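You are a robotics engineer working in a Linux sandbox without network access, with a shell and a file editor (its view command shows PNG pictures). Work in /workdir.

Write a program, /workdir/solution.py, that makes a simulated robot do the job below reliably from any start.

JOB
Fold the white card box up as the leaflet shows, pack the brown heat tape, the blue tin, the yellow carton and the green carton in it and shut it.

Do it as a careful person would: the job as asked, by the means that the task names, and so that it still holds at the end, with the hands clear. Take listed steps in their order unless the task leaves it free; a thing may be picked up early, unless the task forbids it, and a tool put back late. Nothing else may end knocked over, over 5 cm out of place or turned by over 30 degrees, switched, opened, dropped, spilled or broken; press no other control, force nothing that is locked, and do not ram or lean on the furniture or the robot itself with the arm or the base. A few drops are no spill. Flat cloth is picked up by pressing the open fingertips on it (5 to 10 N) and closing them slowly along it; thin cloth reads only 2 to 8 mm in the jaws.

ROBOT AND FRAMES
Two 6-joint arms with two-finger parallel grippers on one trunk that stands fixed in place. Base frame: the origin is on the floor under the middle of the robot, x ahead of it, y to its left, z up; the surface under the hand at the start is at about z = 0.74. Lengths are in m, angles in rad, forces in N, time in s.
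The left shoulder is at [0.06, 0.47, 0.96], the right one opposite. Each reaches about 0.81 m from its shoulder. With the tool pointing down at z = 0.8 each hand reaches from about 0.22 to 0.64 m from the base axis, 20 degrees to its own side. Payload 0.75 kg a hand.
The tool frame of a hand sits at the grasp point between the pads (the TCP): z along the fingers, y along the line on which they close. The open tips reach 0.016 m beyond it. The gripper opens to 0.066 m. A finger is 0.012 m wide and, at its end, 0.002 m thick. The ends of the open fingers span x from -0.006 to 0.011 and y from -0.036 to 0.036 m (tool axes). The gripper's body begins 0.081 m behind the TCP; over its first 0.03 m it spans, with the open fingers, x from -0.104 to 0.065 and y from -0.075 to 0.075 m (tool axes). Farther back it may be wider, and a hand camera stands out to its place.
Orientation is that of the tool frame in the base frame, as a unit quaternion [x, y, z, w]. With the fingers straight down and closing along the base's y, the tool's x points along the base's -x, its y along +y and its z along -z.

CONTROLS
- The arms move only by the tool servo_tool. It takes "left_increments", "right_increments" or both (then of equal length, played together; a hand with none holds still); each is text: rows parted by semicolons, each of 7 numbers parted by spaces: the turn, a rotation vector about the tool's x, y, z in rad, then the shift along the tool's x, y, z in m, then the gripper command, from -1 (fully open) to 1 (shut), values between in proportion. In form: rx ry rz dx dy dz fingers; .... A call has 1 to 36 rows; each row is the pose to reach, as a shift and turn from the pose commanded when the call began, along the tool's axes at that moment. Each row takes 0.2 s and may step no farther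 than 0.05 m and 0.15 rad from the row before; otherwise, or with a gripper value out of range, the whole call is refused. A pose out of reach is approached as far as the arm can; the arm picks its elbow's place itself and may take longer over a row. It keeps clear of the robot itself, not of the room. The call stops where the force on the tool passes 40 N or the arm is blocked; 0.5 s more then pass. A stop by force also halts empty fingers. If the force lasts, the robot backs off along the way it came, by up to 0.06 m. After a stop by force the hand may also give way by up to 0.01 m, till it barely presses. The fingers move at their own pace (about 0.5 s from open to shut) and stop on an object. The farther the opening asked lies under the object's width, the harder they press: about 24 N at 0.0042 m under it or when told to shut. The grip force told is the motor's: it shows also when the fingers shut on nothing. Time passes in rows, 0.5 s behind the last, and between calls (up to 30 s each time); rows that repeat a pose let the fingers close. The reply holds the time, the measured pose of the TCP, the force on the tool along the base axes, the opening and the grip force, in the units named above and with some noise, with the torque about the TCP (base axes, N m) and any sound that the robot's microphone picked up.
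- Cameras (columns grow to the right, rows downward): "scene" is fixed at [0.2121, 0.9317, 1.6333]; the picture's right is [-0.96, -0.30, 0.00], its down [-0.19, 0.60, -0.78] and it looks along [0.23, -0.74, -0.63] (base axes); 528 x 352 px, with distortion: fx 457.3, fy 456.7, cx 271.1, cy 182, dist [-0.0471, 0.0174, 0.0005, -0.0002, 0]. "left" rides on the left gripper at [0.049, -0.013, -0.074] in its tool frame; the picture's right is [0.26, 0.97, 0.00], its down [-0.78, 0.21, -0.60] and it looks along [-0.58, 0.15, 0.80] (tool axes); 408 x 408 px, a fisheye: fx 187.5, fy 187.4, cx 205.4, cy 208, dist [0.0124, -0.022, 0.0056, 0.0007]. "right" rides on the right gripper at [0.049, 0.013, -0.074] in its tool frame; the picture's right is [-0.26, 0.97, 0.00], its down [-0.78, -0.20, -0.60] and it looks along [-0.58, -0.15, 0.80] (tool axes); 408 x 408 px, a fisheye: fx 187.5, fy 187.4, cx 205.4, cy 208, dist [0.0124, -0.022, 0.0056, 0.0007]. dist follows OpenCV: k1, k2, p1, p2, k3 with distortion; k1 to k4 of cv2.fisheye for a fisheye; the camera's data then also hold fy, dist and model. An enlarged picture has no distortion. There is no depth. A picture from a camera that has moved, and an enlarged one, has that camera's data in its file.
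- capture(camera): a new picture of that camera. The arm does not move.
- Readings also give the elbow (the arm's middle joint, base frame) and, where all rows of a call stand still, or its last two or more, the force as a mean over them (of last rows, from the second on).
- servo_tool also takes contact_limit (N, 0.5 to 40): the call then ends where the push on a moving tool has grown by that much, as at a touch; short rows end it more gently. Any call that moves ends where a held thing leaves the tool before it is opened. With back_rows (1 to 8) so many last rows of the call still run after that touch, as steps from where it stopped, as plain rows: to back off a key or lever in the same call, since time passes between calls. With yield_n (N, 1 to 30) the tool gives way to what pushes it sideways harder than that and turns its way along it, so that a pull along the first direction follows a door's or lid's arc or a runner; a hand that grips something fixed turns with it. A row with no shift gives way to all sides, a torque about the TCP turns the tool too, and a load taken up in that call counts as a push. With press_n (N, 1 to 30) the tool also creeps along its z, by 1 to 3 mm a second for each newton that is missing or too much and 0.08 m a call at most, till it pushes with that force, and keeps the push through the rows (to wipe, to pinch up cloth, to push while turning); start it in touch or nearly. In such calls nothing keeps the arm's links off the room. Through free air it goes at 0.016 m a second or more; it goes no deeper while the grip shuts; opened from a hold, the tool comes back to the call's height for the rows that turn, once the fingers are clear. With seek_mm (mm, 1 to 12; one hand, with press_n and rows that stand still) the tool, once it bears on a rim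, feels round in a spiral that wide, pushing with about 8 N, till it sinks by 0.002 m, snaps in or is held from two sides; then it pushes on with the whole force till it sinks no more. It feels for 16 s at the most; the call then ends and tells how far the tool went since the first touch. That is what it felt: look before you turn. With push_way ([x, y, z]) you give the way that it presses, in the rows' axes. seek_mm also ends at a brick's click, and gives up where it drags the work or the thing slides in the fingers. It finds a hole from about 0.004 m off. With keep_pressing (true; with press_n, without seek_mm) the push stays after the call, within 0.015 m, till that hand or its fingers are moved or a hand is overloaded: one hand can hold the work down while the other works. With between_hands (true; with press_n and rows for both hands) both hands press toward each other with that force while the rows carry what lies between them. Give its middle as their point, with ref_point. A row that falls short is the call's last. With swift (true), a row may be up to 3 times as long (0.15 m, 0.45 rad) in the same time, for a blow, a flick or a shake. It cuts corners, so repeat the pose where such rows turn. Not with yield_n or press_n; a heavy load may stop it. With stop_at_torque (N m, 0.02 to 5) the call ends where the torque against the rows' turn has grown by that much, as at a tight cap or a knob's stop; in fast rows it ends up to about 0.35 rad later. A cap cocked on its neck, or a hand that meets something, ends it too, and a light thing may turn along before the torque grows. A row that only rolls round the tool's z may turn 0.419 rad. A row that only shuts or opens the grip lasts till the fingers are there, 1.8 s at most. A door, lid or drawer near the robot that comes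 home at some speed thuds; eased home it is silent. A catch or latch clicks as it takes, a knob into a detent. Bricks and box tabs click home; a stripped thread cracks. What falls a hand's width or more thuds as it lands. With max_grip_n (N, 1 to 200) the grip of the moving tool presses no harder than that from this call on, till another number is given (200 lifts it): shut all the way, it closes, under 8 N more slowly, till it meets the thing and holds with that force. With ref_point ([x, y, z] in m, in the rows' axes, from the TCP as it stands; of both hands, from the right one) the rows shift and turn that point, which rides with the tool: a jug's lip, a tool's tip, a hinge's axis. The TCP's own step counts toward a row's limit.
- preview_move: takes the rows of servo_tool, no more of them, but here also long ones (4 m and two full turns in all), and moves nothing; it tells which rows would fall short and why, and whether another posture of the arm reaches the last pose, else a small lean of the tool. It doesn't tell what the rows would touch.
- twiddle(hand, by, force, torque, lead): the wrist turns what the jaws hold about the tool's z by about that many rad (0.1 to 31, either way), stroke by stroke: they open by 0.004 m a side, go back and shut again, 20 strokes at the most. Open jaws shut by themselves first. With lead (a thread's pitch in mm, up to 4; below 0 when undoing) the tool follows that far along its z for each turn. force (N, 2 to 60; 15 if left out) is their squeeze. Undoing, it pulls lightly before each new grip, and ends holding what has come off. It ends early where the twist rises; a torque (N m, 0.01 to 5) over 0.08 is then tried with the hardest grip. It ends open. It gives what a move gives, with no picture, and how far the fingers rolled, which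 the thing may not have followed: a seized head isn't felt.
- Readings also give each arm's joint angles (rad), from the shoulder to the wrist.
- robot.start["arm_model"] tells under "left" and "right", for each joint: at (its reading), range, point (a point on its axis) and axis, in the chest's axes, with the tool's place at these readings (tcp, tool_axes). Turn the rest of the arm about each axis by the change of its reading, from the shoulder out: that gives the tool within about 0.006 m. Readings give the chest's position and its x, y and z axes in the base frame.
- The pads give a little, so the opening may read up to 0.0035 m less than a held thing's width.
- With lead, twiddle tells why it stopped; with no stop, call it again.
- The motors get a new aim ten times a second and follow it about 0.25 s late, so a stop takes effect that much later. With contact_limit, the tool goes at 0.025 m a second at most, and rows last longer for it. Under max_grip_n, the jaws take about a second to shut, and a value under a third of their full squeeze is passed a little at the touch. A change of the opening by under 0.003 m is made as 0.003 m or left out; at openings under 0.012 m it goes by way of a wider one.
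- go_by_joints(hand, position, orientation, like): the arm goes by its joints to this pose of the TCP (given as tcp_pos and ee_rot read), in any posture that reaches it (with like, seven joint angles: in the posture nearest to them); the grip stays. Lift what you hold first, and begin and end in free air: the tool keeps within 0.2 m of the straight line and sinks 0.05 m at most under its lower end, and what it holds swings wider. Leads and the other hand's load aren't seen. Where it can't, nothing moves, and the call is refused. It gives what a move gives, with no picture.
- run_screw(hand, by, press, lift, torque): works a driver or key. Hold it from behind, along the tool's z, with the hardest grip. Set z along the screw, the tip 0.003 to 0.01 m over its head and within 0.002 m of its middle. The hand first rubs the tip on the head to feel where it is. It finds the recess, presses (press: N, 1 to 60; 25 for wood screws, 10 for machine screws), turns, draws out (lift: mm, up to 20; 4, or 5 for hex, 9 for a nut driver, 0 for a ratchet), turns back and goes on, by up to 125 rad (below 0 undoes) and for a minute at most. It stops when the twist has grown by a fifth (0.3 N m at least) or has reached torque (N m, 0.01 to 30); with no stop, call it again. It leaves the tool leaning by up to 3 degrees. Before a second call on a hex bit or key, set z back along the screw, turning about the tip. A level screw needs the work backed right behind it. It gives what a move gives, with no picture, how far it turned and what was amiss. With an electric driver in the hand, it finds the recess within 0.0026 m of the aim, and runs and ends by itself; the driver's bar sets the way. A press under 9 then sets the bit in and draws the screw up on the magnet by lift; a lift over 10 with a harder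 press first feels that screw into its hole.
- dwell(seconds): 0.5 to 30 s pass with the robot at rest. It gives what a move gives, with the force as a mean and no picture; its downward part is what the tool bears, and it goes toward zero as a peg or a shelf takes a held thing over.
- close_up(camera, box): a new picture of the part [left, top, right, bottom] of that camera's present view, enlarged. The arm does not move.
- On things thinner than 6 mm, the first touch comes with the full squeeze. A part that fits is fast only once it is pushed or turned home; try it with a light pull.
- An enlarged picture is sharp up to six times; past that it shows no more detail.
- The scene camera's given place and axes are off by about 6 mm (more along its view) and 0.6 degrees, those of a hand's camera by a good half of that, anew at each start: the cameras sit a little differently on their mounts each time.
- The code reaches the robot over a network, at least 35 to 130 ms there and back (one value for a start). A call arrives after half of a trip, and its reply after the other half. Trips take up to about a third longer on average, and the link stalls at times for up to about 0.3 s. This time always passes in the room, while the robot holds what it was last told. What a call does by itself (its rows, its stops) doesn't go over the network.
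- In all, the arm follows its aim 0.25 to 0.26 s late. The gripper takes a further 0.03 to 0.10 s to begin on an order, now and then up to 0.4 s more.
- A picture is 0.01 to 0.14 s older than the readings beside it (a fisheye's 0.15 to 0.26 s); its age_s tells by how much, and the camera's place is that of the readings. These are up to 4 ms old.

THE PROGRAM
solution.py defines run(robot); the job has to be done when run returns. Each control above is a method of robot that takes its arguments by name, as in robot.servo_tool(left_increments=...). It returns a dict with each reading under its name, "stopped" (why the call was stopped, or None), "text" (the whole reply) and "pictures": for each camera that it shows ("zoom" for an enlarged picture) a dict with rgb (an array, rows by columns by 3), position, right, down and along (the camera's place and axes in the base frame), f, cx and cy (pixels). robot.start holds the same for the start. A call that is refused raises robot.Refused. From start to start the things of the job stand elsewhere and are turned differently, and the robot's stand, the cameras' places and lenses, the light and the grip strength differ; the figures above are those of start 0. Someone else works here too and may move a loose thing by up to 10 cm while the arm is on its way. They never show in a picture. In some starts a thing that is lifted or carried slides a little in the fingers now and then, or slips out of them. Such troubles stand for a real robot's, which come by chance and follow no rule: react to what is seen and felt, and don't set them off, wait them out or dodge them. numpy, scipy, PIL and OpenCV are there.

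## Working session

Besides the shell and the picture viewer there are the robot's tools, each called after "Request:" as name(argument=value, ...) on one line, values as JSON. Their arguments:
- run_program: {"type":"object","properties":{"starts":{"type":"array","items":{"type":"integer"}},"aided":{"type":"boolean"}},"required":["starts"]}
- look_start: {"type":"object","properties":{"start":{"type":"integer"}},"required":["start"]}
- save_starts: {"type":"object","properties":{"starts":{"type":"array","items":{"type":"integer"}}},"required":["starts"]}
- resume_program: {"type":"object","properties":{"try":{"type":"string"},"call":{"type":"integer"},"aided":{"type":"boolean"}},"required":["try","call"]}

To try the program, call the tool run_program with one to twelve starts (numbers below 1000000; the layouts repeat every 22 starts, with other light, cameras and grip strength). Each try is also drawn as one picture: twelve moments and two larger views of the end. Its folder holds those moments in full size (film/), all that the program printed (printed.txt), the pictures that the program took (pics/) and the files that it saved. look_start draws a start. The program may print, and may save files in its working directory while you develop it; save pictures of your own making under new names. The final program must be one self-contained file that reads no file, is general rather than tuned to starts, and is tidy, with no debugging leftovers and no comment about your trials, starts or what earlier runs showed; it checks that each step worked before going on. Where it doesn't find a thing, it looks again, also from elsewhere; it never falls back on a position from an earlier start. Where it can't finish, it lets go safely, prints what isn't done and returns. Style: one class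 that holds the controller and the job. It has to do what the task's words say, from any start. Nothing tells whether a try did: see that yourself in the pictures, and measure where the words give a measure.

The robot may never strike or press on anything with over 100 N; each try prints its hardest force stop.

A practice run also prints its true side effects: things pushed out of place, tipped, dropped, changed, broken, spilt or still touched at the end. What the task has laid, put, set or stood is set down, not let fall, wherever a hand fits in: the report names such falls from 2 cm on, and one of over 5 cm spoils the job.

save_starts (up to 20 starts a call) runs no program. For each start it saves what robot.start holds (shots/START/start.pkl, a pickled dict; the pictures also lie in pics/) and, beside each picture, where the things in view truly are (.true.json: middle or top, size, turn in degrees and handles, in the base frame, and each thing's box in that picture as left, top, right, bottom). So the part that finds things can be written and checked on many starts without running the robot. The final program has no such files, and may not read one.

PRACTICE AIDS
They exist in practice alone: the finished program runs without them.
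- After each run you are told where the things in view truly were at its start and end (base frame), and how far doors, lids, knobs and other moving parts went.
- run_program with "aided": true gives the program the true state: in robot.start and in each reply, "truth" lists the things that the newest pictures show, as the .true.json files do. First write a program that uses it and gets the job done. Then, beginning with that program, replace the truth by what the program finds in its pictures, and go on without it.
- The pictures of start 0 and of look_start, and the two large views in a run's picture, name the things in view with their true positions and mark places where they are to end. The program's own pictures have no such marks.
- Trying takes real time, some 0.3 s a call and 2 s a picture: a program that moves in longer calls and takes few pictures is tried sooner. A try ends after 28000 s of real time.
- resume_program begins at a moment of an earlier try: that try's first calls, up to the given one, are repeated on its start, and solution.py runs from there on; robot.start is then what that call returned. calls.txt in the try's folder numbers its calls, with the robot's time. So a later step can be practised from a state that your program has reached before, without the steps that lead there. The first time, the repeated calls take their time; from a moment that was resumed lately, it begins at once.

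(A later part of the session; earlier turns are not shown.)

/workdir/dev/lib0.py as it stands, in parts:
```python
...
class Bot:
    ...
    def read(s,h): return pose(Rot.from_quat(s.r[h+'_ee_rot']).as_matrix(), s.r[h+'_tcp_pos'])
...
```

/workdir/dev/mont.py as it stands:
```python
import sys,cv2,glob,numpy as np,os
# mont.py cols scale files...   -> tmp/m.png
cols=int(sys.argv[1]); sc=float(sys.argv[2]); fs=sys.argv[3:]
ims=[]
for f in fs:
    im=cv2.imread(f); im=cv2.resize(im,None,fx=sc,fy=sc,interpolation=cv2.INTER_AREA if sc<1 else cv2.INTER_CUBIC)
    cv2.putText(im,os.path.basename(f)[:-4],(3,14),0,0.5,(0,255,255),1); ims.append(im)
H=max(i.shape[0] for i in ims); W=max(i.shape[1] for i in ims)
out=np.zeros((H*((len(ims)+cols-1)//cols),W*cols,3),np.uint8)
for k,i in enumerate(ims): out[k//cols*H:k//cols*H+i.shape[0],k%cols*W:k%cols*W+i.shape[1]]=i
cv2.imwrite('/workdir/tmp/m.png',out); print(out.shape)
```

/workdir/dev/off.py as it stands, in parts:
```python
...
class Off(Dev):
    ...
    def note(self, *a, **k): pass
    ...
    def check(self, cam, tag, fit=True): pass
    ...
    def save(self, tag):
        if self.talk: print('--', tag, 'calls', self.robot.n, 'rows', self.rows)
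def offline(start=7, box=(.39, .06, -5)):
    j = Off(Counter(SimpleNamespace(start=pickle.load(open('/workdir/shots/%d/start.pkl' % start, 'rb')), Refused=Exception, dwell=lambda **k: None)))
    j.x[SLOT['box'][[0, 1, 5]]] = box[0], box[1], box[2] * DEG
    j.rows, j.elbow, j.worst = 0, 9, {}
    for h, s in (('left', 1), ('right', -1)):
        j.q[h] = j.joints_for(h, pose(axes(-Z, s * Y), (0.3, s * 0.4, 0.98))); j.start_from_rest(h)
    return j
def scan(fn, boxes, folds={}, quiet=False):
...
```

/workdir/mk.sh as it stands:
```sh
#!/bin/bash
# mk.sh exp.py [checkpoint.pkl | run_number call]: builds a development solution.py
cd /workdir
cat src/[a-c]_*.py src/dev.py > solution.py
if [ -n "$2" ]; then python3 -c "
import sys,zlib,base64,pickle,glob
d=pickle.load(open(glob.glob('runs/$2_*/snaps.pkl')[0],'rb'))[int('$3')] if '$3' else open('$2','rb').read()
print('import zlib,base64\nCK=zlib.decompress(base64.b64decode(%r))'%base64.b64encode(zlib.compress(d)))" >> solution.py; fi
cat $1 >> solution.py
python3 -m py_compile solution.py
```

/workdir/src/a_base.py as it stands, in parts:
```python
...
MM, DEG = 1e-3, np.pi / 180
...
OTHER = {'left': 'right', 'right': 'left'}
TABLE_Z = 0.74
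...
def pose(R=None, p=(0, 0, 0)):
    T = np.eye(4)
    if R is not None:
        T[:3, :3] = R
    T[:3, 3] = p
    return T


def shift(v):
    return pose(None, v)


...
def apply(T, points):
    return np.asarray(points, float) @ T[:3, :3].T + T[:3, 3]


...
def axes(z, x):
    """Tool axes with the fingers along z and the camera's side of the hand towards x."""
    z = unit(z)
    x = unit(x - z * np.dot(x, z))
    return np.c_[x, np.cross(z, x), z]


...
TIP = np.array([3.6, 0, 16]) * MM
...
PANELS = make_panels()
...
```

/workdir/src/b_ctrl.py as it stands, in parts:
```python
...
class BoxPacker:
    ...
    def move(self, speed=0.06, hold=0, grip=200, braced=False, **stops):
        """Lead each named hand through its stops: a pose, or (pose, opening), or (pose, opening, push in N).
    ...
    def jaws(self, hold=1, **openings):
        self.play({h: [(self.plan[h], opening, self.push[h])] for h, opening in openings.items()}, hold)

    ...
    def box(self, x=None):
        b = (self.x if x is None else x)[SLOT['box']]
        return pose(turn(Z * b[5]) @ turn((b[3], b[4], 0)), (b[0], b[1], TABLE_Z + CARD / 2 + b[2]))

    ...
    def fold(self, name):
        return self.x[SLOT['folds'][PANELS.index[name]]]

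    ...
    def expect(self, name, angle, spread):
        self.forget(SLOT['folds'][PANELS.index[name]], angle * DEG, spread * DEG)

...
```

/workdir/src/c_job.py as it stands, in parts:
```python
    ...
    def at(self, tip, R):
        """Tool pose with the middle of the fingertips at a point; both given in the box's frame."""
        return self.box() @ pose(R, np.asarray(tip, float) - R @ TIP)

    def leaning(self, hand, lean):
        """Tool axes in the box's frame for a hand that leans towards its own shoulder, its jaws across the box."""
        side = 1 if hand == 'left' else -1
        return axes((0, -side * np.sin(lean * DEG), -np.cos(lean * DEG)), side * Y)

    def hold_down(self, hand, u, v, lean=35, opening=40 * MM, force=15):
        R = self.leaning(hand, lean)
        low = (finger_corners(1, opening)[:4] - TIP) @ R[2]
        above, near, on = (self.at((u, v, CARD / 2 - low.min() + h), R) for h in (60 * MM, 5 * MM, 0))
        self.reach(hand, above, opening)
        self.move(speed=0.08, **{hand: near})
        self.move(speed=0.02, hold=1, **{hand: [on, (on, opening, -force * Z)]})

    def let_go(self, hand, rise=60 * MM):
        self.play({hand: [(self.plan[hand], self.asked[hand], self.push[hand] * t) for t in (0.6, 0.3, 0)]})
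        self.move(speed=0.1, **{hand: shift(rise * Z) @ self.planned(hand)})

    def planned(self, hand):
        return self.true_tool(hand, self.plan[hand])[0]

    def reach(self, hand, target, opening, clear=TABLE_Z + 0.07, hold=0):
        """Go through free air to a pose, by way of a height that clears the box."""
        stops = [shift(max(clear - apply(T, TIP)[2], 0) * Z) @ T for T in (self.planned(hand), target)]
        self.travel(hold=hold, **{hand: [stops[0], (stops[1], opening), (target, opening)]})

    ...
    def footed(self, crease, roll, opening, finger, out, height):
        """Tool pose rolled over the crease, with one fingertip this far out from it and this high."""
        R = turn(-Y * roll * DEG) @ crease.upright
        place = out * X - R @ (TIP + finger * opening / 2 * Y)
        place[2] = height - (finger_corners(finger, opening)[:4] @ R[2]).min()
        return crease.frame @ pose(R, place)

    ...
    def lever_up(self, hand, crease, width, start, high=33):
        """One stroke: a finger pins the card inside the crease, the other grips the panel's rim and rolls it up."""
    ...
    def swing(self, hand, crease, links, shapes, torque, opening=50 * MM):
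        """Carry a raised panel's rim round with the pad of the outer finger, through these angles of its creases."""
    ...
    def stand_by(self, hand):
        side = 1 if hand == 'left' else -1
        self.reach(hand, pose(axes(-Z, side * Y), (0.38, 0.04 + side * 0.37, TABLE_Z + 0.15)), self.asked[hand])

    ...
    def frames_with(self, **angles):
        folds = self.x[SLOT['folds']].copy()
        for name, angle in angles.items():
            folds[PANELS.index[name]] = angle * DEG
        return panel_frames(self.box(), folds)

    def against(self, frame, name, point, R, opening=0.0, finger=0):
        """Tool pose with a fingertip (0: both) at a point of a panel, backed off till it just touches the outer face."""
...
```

View /workdir/tmp/leaf.png

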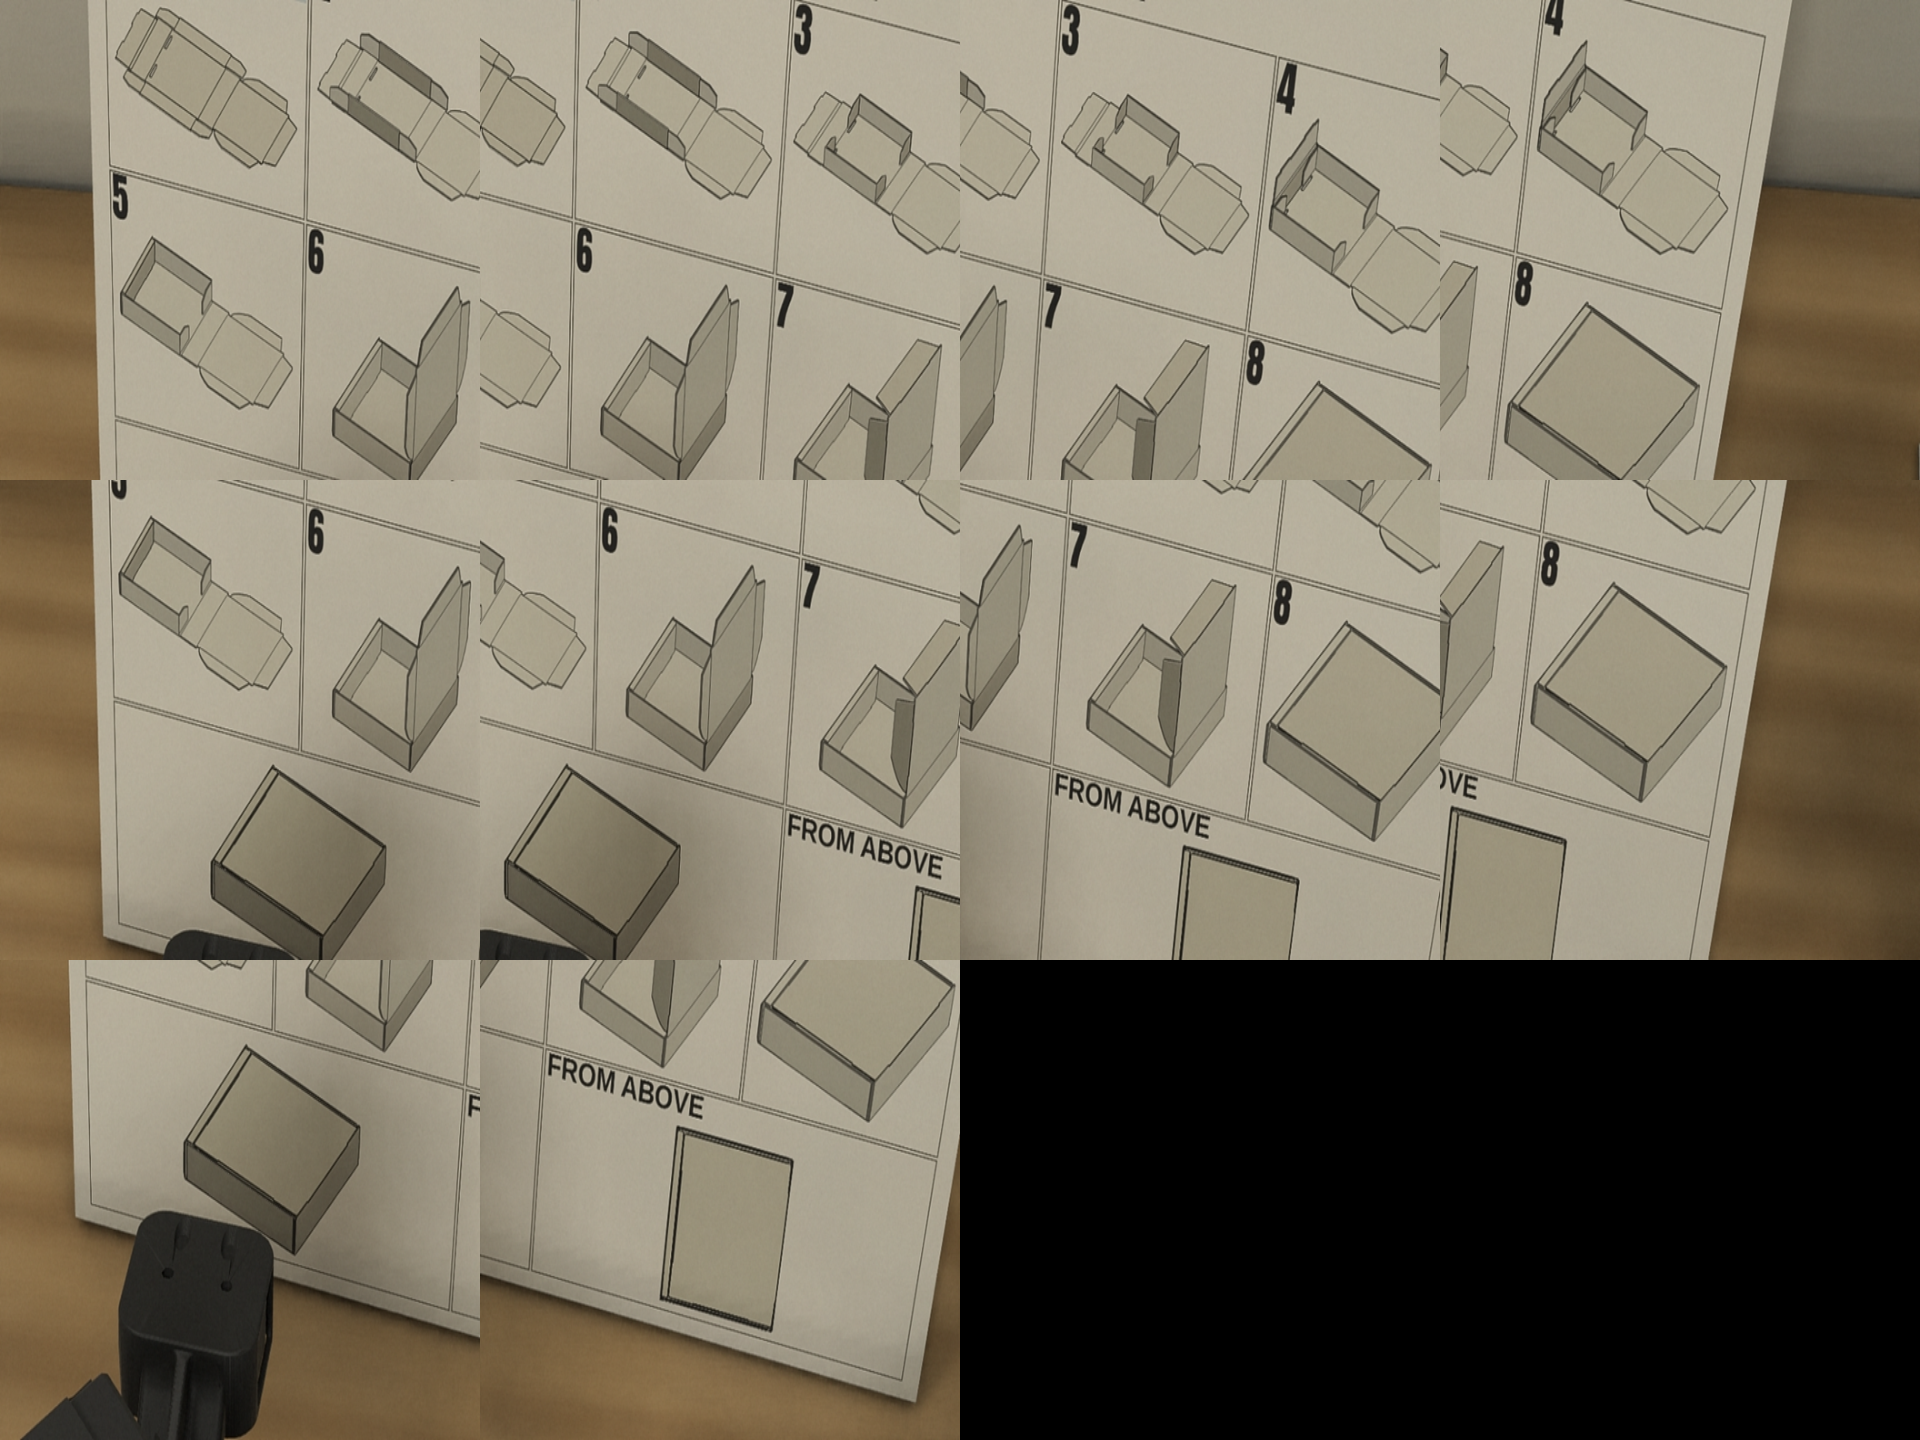

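```bash
cd /workdir && cat > exp/e27.py <<'E'
def over(self, hand, name, width, angle, torque, hold, lever, opening=.05, **how):
    other = OTHER[hand]; self.working = [name]
    for _ in range(5):
        if self.fold(name) > 8 * DEG: break
        self.lever_up(hand, self.crease(name, **lever), width, max(self.fold(name) / DEG, 0), high=36)
        self.expect(name, 12, 8)
        self.check(hand, 'levered')
    crease = self.crease(name, **how)
    self.move(speed=0.1, **{hand: (self.footed(crease, -10, opening, crease.outer, width + 6 * MM, 30 * MM), opening)})
    self.hold_down(other, **hold)
    stop = self.swing(hand, crease, np.array([width]), np.linspace(self.fold(name) / DEG, angle, 13)[:, None], torque, opening)
    self.note('swung', hand)
    self.check(hand, 'over', fit=False)
    rest = 0.66 * (angle - 14)
    clear = stop([rest], 8 * MM, 0)[0]
    self.move(speed=0.06, hold=2, braced=True, **{hand: [stop([a], 0, 0.3) for a in np.linspace(angle, rest, 5)] + [clear, shift(30 * MM * Z) @ clear]})
    self.expect(name, rest, 8)
    self.check(hand, 'rest')
    self.let_go(other)
    self.stand_by(other)
def wing(j, s, angle=150, u=.0, v=-.12, hl=26, lean=18, op=.035):
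    over(j, 'right', 'wing' + s, 29.3 * MM, angle, .12, hold=dict(u=u if s == '-' else -u, v=v, lean=hl, force=20, opening=.06), lever=dict(towards=-Y, along=.025, lean=8), opening=op, towards=-Y, along=.036, lean=lean)
def flap(j, angle=150, v=-.118, hl=28, op=.028):
    over(j, 'right', 'flap', 29.3 * MM, angle, .13, hold=dict(u=-.0, v=v, lean=hl, force=20, opening=.03), lever=dict(towards=-X), opening=op, towards=-X)
def seat(j):
    j.jaws(left=.022)
    j.move(speed=0.06, hold=2, left=shift(45 * MM * Z) @ j.planned('left')); j.check('left', 'free')
    R = j.crease('front', towards=-X); R = j.box()[:3,:3].T @ R.frame[:3,:3] @ R.upright
    j.move(speed=.05, left=[(j.at((0, .067, .05), R), 0)])
    j.move(speed=.02, hold=3, left=[j.at((0, .067, .041), R), (j.at((0, .067, .040), R), 0, -22 * Z)]); j.note('seat', 'left'); j.check('left', 'seat', fit=False)
    j.let_go('left'); j.check('left', 'seated'); j.let_go('right')
def job(j):
    seat(j); j.stand_by('left'); j.save('tray'); j.notes=False
    wing(j, '-'); wing(j, '+'); flap(j)
E
cat > tmp/t.py <<'E'
exec(open('dev/off.py').read()); exec(open('exp/e27.py').read())
F={'side+':90,'side-':90,'front':90,'top':90,'inner':90,'front ear+':90,'front ear-':90,'back ear+':86,'back ear-':86}
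for kw in (dict(), dict(hl=30), dict(lean=25), dict(u=.015,hl=30,lean=22)):
  print(kw)
  for s in '-+': scan(lambda j: wing(j,s,**kw), [(.388,.045,-4)], F)
for kw in (dict(), dict(hl=34), dict(v=-.095,hl=28)):
  print(kw); scan(lambda j: flap(j,**kw), [(.388,.045,-4)], {**F,'wing+':88,'wing-':88})
E
python3 tmp/t.py
```

```text
{}
(0.388, 0.045, -4) ok wristbend 7 r@swing; hands 19 ldummy/dummy@swing; stand 12 rrail@swing; F:wing- 4 r@swing
(0.388, 0.045, -4) ok wristbend 21 r@lever_up; hands 19 ldummy/dummy@swing; F:wing+ 4 r@swing
{'hl': 30}
(0.388, 0.045, -4) ok wristbend 7 r@swing; hands 20 ldummy/dummy@swing; stand 12 rrail@swing; F:wing- 4 r@swing
(0.388, 0.045, -4) ok wristbend 21 r@lever_up; hands 20 ldummy/dummy@swing; F:wing+ 4 r@swing
{'lean': 25}
(0.388, 0.045, -4) ok wristbend 6 r@swing; hands 21 rdummy/dummy@swing; stand 11 rrail@swing; F:wing- 4 r@swing
(0.388, 0.045, -4) ok wristbend 21 r@lever_up; hands 21 rdummy/dummy@swing; F:wing+ 4 r@swing
{'u': 0.015, 'hl': 30, 'lean': 22}
(0.388, 0.045, -4) ok wristbend 4 r@swing; stand 11 rrail@swing; F:wing- 4 r@swing
(0.388, 0.045, -4) ok wristbend 21 r@lever_up; F:wing+ 4 r@swing
{}
(0.388, 0.045, -4) ok hands -8 rrail/dummy@swing; F:flap 2 r@swing
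{'hl': 34}
(0.388, 0.045, -4) ok hands 5 rrail/dummy@swing; F:flap 2 r@swing
{'v': -0.095, 'hl': 28}
(0.388, 0.045, -4) ok hands 13 rrail/dummy@swing; F:back ear+ 5 l@hold_down; F:back ear- 5 l@hold_down; F:flap 2 r@swing
```

```bash
cd /workdir && cat > tmp/t.py <<'E'
exec(open('dev/off.py').read()); exec(open('exp/e27.py').read())
F={'side+':90,'side-':90,'front':90,'top':90,'inner':90,'front ear+':90,'front ear-':90,'back ear+':86,'back ear-':86}
for kw in (dict(lean=8,hl=30), dict(lean=8,hl=30,u=.015), dict(lean=4,hl=30,u=.015)):
  print(kw)
  scan(lambda j: wing(j,'-',**kw), [(.388,.045,-4)], F)
E
python3 tmp/t.py
```

```text
{'lean': 8, 'hl': 30}
(0.388, 0.045, -4) ok wristbend 21 r@swing; hands 18 ldummy/dummy@swing; stand 13 rrail@swing; F:wing- 4 r@swing
{'lean': 8, 'hl': 30, 'u': 0.015}
(0.388, 0.045, -4) ok wristbend 21 r@swing; hands 26 lrail/dummy@reach; stand 13 rrail@swing; F:wing- 4 r@swing
{'lean': 4, 'hl': 30, 'u': 0.015}
(0.388, 0.045, -4) ok wristbend 24 r@lever_up; hands 17 rdummy/rail@reach; stand 13 rrail@swing; F:wing- 4 r@swing
```

```bash
cd /workdir && sed -i "s/    wing(j, '-'); wing(j, '+'); flap(j)/    wing(j, '-', lean=8, hl=30, u=.01); wing(j, '+', hl=30); j.save('wings'); flap(j, 130, v=-.095)/" exp/e27.py && ./mk.sh exp/e27.py 048 190
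```

```text
(no output)
```

Request:
resume_program(try="048_start7", call=190, aided=true)

```text
start 7: the program ran to its end; ended at 538 s after 90 calls; force stops 0; side effects: none; picture: runs/049_start7/film.png
truly, at the start (base frame, m): white card box middle [0.401, 0.051, 0.741], turned 175.0 degrees; brown heat tape middle [0.572, 0.182, 0.748], turned -19.0 degrees; white card box inside top [0.401, 0.05, 0.743], turned 175.0 degrees; blue tin middle [0.584, 0.081, 0.748], turned -91.0 degrees; yellow carton middle [0.565, -0.011, 0.748], turned -175.0 degrees; green carton middle [0.591, -0.101, 0.748], turned 74.0 degrees; white card box right lid wing middle [0.295, -0.119, 0.741], turned to 0.0 degrees (shut 90.0, open 0.0); white card box lid middle [0.386, -0.124, 0.741], turned to 0.0 degrees (shut 90.0, open 0.0); white card box lid flap middle [0.379, -0.205, 0.741], turned to 0.0 degrees (shut 90.0, open 0.0); white card box right back ear middle [0.293, -0.03, 0.741], turned to 0.0 degrees (shut 90.0, open 0.0); white card box back wall middle [0.393, -0.039, 0.741], turned to -0.0 degrees (shut 90.0, open 0.0); brass thumb nut middle [0.325, -0.313, 0.773], turned -90.0 degrees; white card box right front ear middle [0.309, 0.151, 0.741], turned to 0.0 degrees (shut 90.0, open 0.0); white card box left lid wing middle [0.476, -0.135, 0.741], turned to 0.0 degrees (shut 90.0, open 0.0); white card box wall top middle [0.411, 0.164, 0.741], turned to 0.0 degrees (shut 90.0, open 0.0); white card box front wall middle [0.409, 0.142, 0.741], turned to -0.0 degrees (shut 90.0, open 0.0)
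truly, at the end (base frame, m): white card box middle [0.385, 0.054, 0.742], turned 173.0 degrees; brown heat tape middle [0.572, 0.182, 0.748], turned -19.0 degrees; white card box inside top [0.385, 0.052, 0.743], turned 173.0 degrees; blue tin middle [0.584, 0.081, 0.748], turned -91.0 degrees; yellow carton middle [0.565, -0.011, 0.748], turned -175.0 degrees; green carton middle [0.591, -0.101, 0.748], turned 74.0 degrees; white card box lid flap middle [0.355, -0.192, 0.755], turned to 68.4 degrees (shut 90.0, open 0.0); white card box lid middle [0.364, -0.121, 0.742], turned to 0.1 degrees (shut 90.0, open 0.0); white card box left lid wing middle [0.441, -0.133, 0.756], turned to 83.1 degrees (shut 90.0, open 0.0); white card box right lid wing middle [0.284, -0.114, 0.755], turned to 79.3 degrees (shut 90.0, open 0.0); brass thumb nut middle [0.325, -0.313, 0.773], turned -90.0 degrees; folded pink t-shirt middle [0.451, 0.394, 0.771], turned -89.0 degrees; folded grey t-shirt middle [0.448, 0.397, 0.75], turned -91.0 degrees; white card box back wall middle [0.374, -0.036, 0.742], turned to -0.0 degrees (shut 90.0, open 0.0); white card box left back ear middle [0.436, -0.024, 0.761], turned to 83.6 degrees (shut 90.0, open 0.0); white card box right back ear middle [0.317, -0.008, 0.76], turned to 85.5 degrees (shut 90.0, open 0.0)
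truly, parts that move: white card box right lid wing turns from 90 (shut) to 0 (open) degrees: 0 at the start, 0 to 151.2 on the way, 79.3 at the end; white card box lid turns from 90 (shut) to 0 (open) degrees: 0 at the start, -0.2 to 0.5 on the way, 0.1 at the end; white card box lid flap turns from 90 (shut) to 0 (open) degrees: 0 at the start, 0 to 131 on the way, 68.4 at the end; white card box right back ear turns from 90 (shut) to 0 (open) degrees: 0 at the start, 0 to 85.6 on the way, 85.5 at the end; white card box back wall turns from 90 (shut) to 0 (open) degrees: -0 at the start, -0.2 to 0.3 on the way, -0 at the end; white card box right front ear turns from 90 (shut) to 0 (open) degrees: 0 at the start, 0 to 0 on the way, 0 at the end; white card box left lid wing turns from 90 (shut) to 0 (open) degrees: 0 at the start, 0 to 158.7 on the way, 83.1 at the end; white card box wall top turns from 90 (shut) to 0 (open) degrees: 0 at the start, 0 to 82.7 on the way, 82.7 at the end
#193 free 386 43 -4 fit 0.49
   #195 seat l w 0.0/23N miss [-2.7  2.1 -1.8] F [-1.6  0.8 26.7]
#196 seat 386 43 -4 | inner 96
#199 seated 387 43 -4 fit 0.70 | top 83
CHECKPOINT tray call 202
#209 levered 389 45 -3 fit 0.64 | front ~88 | wing- 16
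#216 over 389 45 -3 | wing- 151
#218 rest 388 47 -3 fit 0.67 | wing- 80
#228 levered 388 48 -4 fit 0.62
#235 levered 387 48 -5 fit 0.63 | wing+ 2
#242 levered 385 49 -6 fit 0.62
#249 levered 384 48 -7 fit 0.61 | wing+ 11
#256 over 384 48 -7 | wing+ 159
#258 rest 384 50 -7 fit 0.59 | wing+ 83
CHECKPOINT wings call 261
#268 levered 384 53 -7 fit 0.90 | flap 17
#275 over 384 53 -7 | flap 131
#277 rest 384 54 -7 fit 0.72 | flap 68
CHECKPOINT end call 280
```

```bash
cd /workdir
cat > exp/e28.py <<'E'
def flap_pinch(j, back, flap, opening, out=0.0):
    frame = j.frames_with(back=back, flap=flap)[PANELS.index['flap']]
    R = axes(frame[:3, 1], -frame[:3, 0])
    return pose(R, apply(frame, (0, -0.2426 - 0.012 - out, 0)) - R @ TIP), opening
def lift(j):
    j.working = ['flap']
    f = j.fold('flap') / DEG
    j.hold_down('left', 0, -0.0, lean=28, opening=.04, force=14)
    j.reach('right', flap_pinch(j, 0, f, .03, .04)[0], .03)
    j.move(speed=.05, right=[flap_pinch(j, 0, f, .03), flap_pinch(j, 0, f, 0)], hold=2); j.note('pinch', 'right')
    j.move(speed=.08, hold=2, right=[flap_pinch(j, h, f, 0) for h in np.linspace(0, 50, 8)]); j.note('lifted', 'right')
    j.check('scene', 'lifted', fit=False)
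    j.move(speed=.08, hold=2, right=[flap_pinch(j, h, f, 0) for h in np.linspace(50, 25, 4)] + [flap_pinch(j, 25, f, .03), flap_pinch(j, 25, f, .03, .04)])
    j.expect('back', 24, 5); j.check('scene', 'rest', fit=False)
def behind(j, back, lid, s, lean, off=0.0, force=0.0):
    frame = j.frames_with(back=back, lid=lid)[PANELS.index['lid']]
    R = j.box()[:3, :3] @ j.leaning('right', lean)
    return shift(-off * frame[:3, 2]) @ j.against(frame, 'lid', (0, -0.1097 - s), R, .03), .03, force * frame[:3, 2]
def raise_back(j):
    j.working = ['lid']
    b = j.fold('back') / DEG
    first = behind(j, b, 0, .12, 55, .02)
    out = shift(j.box()[:3, :3] @ (0, -.04, 0)) @ first[0]
    j.reach('right', out, .03, clear=TABLE_Z + .13)
    j.move(speed=.06, hold=2, right=[first] + [behind(j, *a, 55) for a in ((b, 0, .12), (35, 5, .115), (45, 10, .11), (55, 12, .09), (65, 14, .06), (75, 16, .04), (85, 18, .03), (90, 20, .025))])
    j.note('up', 'right'); j.check('scene', 'up', fit=False)
    j.move(speed=.06, hold=2, right=[behind(j, *a, 55) for a in ((75, 16, .04), (65, 14, .06), (50, 8, .09))] + [behind(j, 50, 8, .09, 55, .03)])
    j.check('scene', 'rest', fit=False)
def job(j):
    lift(j); raise_back(j)
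E
cat > tmp/t.py <<'E'
exec(open('dev/off.py').read()); exec(open('exp/e28.py').read())
F={'side+':90,'side-':90,'front':90,'top':90,'inner':90,'front ear+':90,'front ear-':90,'back ear+':86,'back ear-':86,'wing+':83,'wing-':80,'flap':68}
j=offline(7,(.385,.054,-7))
for n,a in F.items(): j.expect(n,a,1)
job(j)
E
python3 tmp/t.py
```

```text
   ['job', 'raise_back', 'move'] 25 box 3 rcam/flap; F:flap -1 r
   ['job', 'raise_back', 'move'] 27 box 1 rcam/flap; F:flap 3 r
```

```bash
cd /workdir && ./mk.sh exp/e28.py 049 280
```

```text
(no output)
```

Request:
resume_program(try="049_start7", call=280, aided=true)

```text
start 7: the program ran to its end; ended at 553 s after 7 calls; force stops 0; side effects: spares box is still touched; spares box flap is still touched; picture: runs/050_start7/film.png
truly, at the start (base frame, m): white card box middle [0.401, 0.051, 0.741], turned 175.0 degrees; brown heat tape middle [0.572, 0.182, 0.748], turned -19.0 degrees; white card box inside top [0.401, 0.05, 0.743], turned 175.0 degrees; blue tin middle [0.584, 0.081, 0.748], turned -91.0 degrees; yellow carton middle [0.565, -0.011, 0.748], turned -175.0 degrees; green carton middle [0.591, -0.101, 0.748], turned 74.0 degrees; white card box right lid wing middle [0.295, -0.119, 0.741], turned to 0.0 degrees (shut 90.0, open 0.0); white card box lid middle [0.386, -0.124, 0.741], turned to 0.0 degrees (shut 90.0, open 0.0); white card box lid flap middle [0.379, -0.205, 0.741], turned to 0.0 degrees (shut 90.0, open 0.0); white card box right back ear middle [0.293, -0.03, 0.741], turned to 0.0 degrees (shut 90.0, open 0.0); white card box back wall middle [0.393, -0.039, 0.741], turned to -0.0 degrees (shut 90.0, open 0.0); brass thumb nut middle [0.325, -0.313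, 0.773], turned -90.0 degrees; white card box right front ear middle [0.309, 0.151, 0.741], turned to 0.0 degrees (shut 90.0, open 0.0); white card box left lid wing middle [0.476, -0.135, 0.741], turned to 0.0 degrees (shut 90.0, open 0.0); white card box wall top middle [0.411, 0.164, 0.741], turned to 0.0 degrees (shut 90.0, open 0.0); white card box front wall middle [0.409, 0.142, 0.741], turned to -0.0 degrees (shut 90.0, open 0.0)
truly, at the end (base frame, m): white card box middle [0.385, 0.054, 0.741], turned 173.0 degrees; brown heat tape middle [0.572, 0.182, 0.748], turned -19.0 degrees; white card box inside top [0.385, 0.053, 0.743], turned 173.0 degrees; blue tin middle [0.584, 0.081, 0.748], turned -91.0 degrees; yellow carton middle [0.565, -0.011, 0.748], turned -175.0 degrees; green carton middle [0.591, -0.101, 0.748], turned 74.0 degrees; white card box lid flap middle [0.363, -0.12, 0.884], turned to 65.4 degrees (shut 90.0, open 0.0); white card box inner wall middle [0.393, 0.118, 0.762], turned to 96.1 degrees (shut 90.0, open 0.0); white card box wall top middle [0.394, 0.122, 0.78], turned to 82.7 degrees (shut 90.0, open 0.0); white card box front wall middle [0.394, 0.126, 0.761], turned to 89.2 degrees (shut 90.0, open 0.0); white card box right side middle [0.304, 0.065, 0.761], turned to 89.8 degrees (shut 90.0, open 0.0); white card box lid middle [0.367, -0.086, 0.819], turned to 11.9 degrees (shut 90.0, open 0.0); white card box right front ear middle [0.336, 0.129, 0.76], turned to 89.5 degrees (shut 90.0, open 0.0); white card box left side middle [0.466, 0.044, 0.761], turned to 89.2 degrees (shut 90.0, open 0.0); white card box back wall middle [0.374, -0.031, 0.754], turned to 40.3 degrees (shut 90.0, open 0.0); white card box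 right back ear middle [0.317, -0.008, 0.76], turned to 85.4 degrees (shut 90.0, open 0.0)
truly, parts that move: white card box right lid wing turns from 90 (shut) to 0 (open) degrees: 0 at the start, 0 to 151.2 on the way, 79.3 at the end; white card box lid turns from 90 (shut) to 0 (open) degrees: 0 at the start, -0.2 to 11.9 on the way, 11.9 at the end; white card box lid flap turns from 90 (shut) to 0 (open) degrees: 0 at the start, 0 to 131 on the way, 65.4 at the end; white card box right back ear turns from 90 (shut) to 0 (open) degrees: 0 at the start, 0 to 85.6 on the way, 85.4 at the end; white card box back wall turns from 90 (shut) to 0 (open) degrees: -0 at the start, -0.2 to 40.3 on the way, 40.3 at the end; white card box right front ear turns from 90 (shut) to 0 (open) degrees: 0 at the start, 0 to 89.5 on the way, 89.5 at the end; white card box left lid wing turns from 90 (shut) to 0 (open) degrees: 0 at the start, 0 to 158.7 on the way, 83.1 at the end; white card box wall top turns from 90 (shut) to 0 (open) degrees: 0 at the start, 0 to 82.7 on the way, 82.7 at the end
   #285 pinch r w 1.8/33N miss [-1.1  0.1  0.2] F [-5.2 -5.9  4.2]
   #286 lifted r w 1.8/33N miss [-0.3  1.1 -0.9] F [ -5.0 -10.0  -2.7]
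#287 lifted 384 54 -7 | back 40 | lid 12 | flap 65
h in np.linspace(50, 25, 4)] + [flap_pinch(j, 25, f, .03), flap_pinch(j, 25, f, .03, .04)])
    ~~~~~~^^^^^^^^^^^^^^^^^^^^^^^^^^^^^^^^^^^^^^^^^^^^^^^^^^^^^^^^^^^^^^^^^^^^^^^^^^^^^^^^^^^^^^^^^^^^^^^^^^^^^^^^^^^^^^^^^^^^^^^^^^^^^^^^^^^^^^^^^^^^^^^^^
  File "solution.py", line 428, in move
    raise Trouble(f'the {h} hand cannot reach a place')
<run_path>.Trouble: the right hand cannot reach a place

CHECKPOINT end call 287
```

```bash
cd /workdir && cat exp/e28.py | sed 's/frames_with(back=back, flap=flap)/frames_with(back=back, lid=0, flap=flap)/' > exp/e29.py && cat >> exp/e29.py <<'E'
def job(j):
    f = 68
    j.move(speed=.08, hold=2, right=[flap_pinch(j, h, f, 0) for h in np.linspace(50, 25, 4)] + [flap_pinch(j, 25, f, .03), flap_pinch(j, 25, f, .03, .04)])
    j.expect('back', 24, 5); j.check('scene', 'rest', fit=False)
    raise_back(j)
E
./mk.sh exp/e29.py 050 287
```

```text
(no output)
```

Request:
resume_program(try="050_start7", call=287, aided=true)

```text
start 7: the program ran to its end; ended at 564 s after 3 calls; force stops 1, the hardest at 52 N; side effects: vs nut0 is still touched; spares box is still touched; picture: runs/051_start7/film.png
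truly, at the start (base frame, m): white card box middle [0.401, 0.051, 0.741], turned 175.0 degrees; brown heat tape middle [0.572, 0.182, 0.748], turned -19.0 degrees; white card box inside top [0.401, 0.05, 0.743], turned 175.0 degrees; blue tin middle [0.584, 0.081, 0.748], turned -91.0 degrees; yellow carton middle [0.565, -0.011, 0.748], turned -175.0 degrees; green carton middle [0.591, -0.101, 0.748], turned 74.0 degrees; white card box right lid wing middle [0.295, -0.119, 0.741], turned to 0.0 degrees (shut 90.0, open 0.0); white card box lid middle [0.386, -0.124, 0.741], turned to 0.0 degrees (shut 90.0, open 0.0); white card box lid flap middle [0.379, -0.205, 0.741], turned to 0.0 degrees (shut 90.0, open 0.0); white card box right back ear middle [0.293, -0.03, 0.741], turned to 0.0 degrees (shut 90.0, open 0.0); white card box back wall middle [0.393, -0.039, 0.741], turned to -0.0 degrees (shut 90.0, open 0.0); brass thumb nut middle [0.325, -0.313, 0.773], turned -90.0 degrees; white card box right front ear middle [0.309, 0.151, 0.741], turned to 0.0 degrees (shut 90.0, open 0.0); white card box left lid wing middle [0.476, -0.135, 0.741], turned to 0.0 degrees (shut 90.0, open 0.0); white card box wall top middle [0.411, 0.164, 0.741], turned to 0.0 degrees (shut 90.0, open 0.0); white card box front wall middle [0.409, 0.142, 0.741], turned to -0.0 degrees (shut 90.0, open 0.0)
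truly, at the end (base frame, m): white card box middle [0.385, 0.054, 0.741], turned 173.0 degrees; brown heat tape middle [0.572, 0.182, 0.748], turned -19.0 degrees; blue tin middle [0.584, 0.081, 0.748], turned -91.0 degrees; yellow carton middle [0.565, -0.011, 0.748], turned -175.0 degrees; green carton middle [0.591, -0.101, 0.748], turned 74.0 degrees; white card box lid flap middle [0.354, -0.185, 0.793], turned to 66.7 degrees (shut 90.0, open 0.0); white card box inner wall middle [0.393, 0.118, 0.762], turned to 96.1 degrees (shut 90.0, open 0.0); white card box wall top middle [0.394, 0.122, 0.78], turned to 82.7 degrees (shut 90.0, open 0.0); white card box front wall middle [0.394, 0.125, 0.761], turned to 89.2 degrees (shut 90.0, open 0.0); white card box right side middle [0.304, 0.064, 0.761], turned to 89.8 degrees (shut 90.0, open 0.0); white card box right front ear middle [0.336, 0.129, 0.76], turned to 89.5 degrees (shut 90.0, open 0.0); white card box left side middle [0.466, 0.044, 0.761], turned to 89.2 degrees (shut 90.0, open 0.0); white card box right back ear middle [0.317, -0.008, 0.76], turned to 85.4 degrees (shut 90.0, open 0.0); brass thumb nut middle [0.325, -0.313, 0.773], turned -90.0 degrees; white card box back wall middle [0.373, -0.035, 0.746], turned to 12.9 degrees (shut 90.0, open 0.0); white card box left back ear middle [0.435, -0.024, 0.761], turned to 83.9 degrees (shut 90.0, open 0.0)
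truly, parts that move: white card box right lid wing turns from 90 (shut) to 0 (open) degrees: 0 at the start, 0 to 79.3 on the way, 79.3 at the end; white card box lid turns from 90 (shut) to 0 (open) degrees: 0 at the start, -0.2 to 11.9 on the way, 11.9 at the end; white card box lid flap turns from 90 (shut) to 0 (open) degrees: 0 at the start, 0 to 68.8 on the way, 66.7 at the end; white card box right back ear turns from 90 (shut) to 0 (open) degrees: 0 at the start, 0 to 85.5 on the way, 85.4 at the end; white card box back wall turns from 90 (shut) to 0 (open) degrees: -0 at the start, -0 to 40.3 on the way, 12.9 at the end; white card box right front ear turns from 90 (shut) to 0 (open) degrees: 0 at the start, 0 to 89.5 on the way, 89.5 at the end; white card box left lid wing turns from 90 (shut) to 0 (open) degrees: 0 at the start, 0 to 83.1 on the way, 83.1 at the end; white card box wall top turns from 90 (shut) to 0 (open) degrees: 0 at the start, 0 to 82.7 on the way, 82.7 at the end
#289 rest 384 54 -7 | back 13
^
  File "solution.py", line 509, in travel
    self.play(routes, hold, max_grip_n=200)
    ~~~~~~~~~^^^^^^^^^^^^^^^^^^^^^^^^^^^^^^
  File "solution.py", line 474, in play
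    raise Stopped(why or 'a move fell short')
<run_path>.Stopped: stopped in row 34 (right hand): the force on the tool passed its limit at 52 N (the readings are from after the stop); the commanded pose is now the measured one

CHECKPOINT end call 290
```

```bash
cd /workdir && ls runs/051_start7 runs/050_start7 && python3 dev/mont.py 2 1 runs/050_start7/o287_lifted.jpg runs/051_start7/o289_rest.jpg runs/051_start7/film/11_*.png && cat dev/layouts.py | head -40
```

```text
runs/050_start7:
calls.txt
film
film.png
o287_lifted.jpg
pics
printed.txt
snaps.pkl
solution.py

runs/051_start7:
calls.txt
film
film.png
o289_rest.jpg
pics
printed.txt
snaps.pkl
solution.py
(800, 1280, 3)
exec(open('/workdir/dev/off.py').read())
import json
tiles=[]
for s in range(22):
    T={}
    for cam in ('scene','left','right'):
        for t in json.load(open('shots/%d/pics/000_%s.true.json'%(s,cam)))['things']: T[t['name']]=t
    st=pickle.load(open('shots/%d/start.pkl'%s,'rb')); v=make_view(st['pictures']['scene'])
    xs,ys=np.meshgrid(np.arange(.75,.15,-.0025),np.arange(.42,-.38,-.0025),indexing='ij')
    px=project(v,v.told,np.stack([xs,ys,0*xs+.74],-1)).astype(np.float32)
    im=cv2.remap(v.rgb[:,:,::-1],px[...,0],px[...,1],cv2.INTER_LINEAR)
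    P=lambda x,y:(int((.42-y)/.0025),int((.75-x)/.0025))
    for x in (.2,.3,.4,.5,.6,.7): cv2.line(im,P(x,.42),P(x,.40),(0,255,255),1)
    B=pose(turn(Z*-8*DEG),(.38,.07,0))
    for o in ([(118,116),(78,154),(-78,154),(-118,116),(-118,-113),(-106,-224),(-60,-272),(60,-272),(106,-224),(118,-113)],):
        cv2.polylines(im,[np.array([P(*apply(B,(a*MM,b*MM,0))[:2]) for a,b in o])],True,(0,0,255),1)
    cv2.putText(im,str(s),(20,20),0,.7,(0,255,255),2); tiles.append(im)
    b=T.get('white card box')
    print(s,'box',b and (b['centre'][:2],round(wrap((b['yaw']-180)*DEG)/DEG)),*['%s %s'%(n.split()[-1][:3],T[n]['centre'][:2]) for n in ('brown heat tape','blue tin','yellow carton','green carton') if n in T])
tiles+= [0*tiles[0]]*2
cv2.imwrite('tmp/m.png',np.vstack([np.hstack(tiles[i:i+6]) for i in range(0,24,6)]))
```

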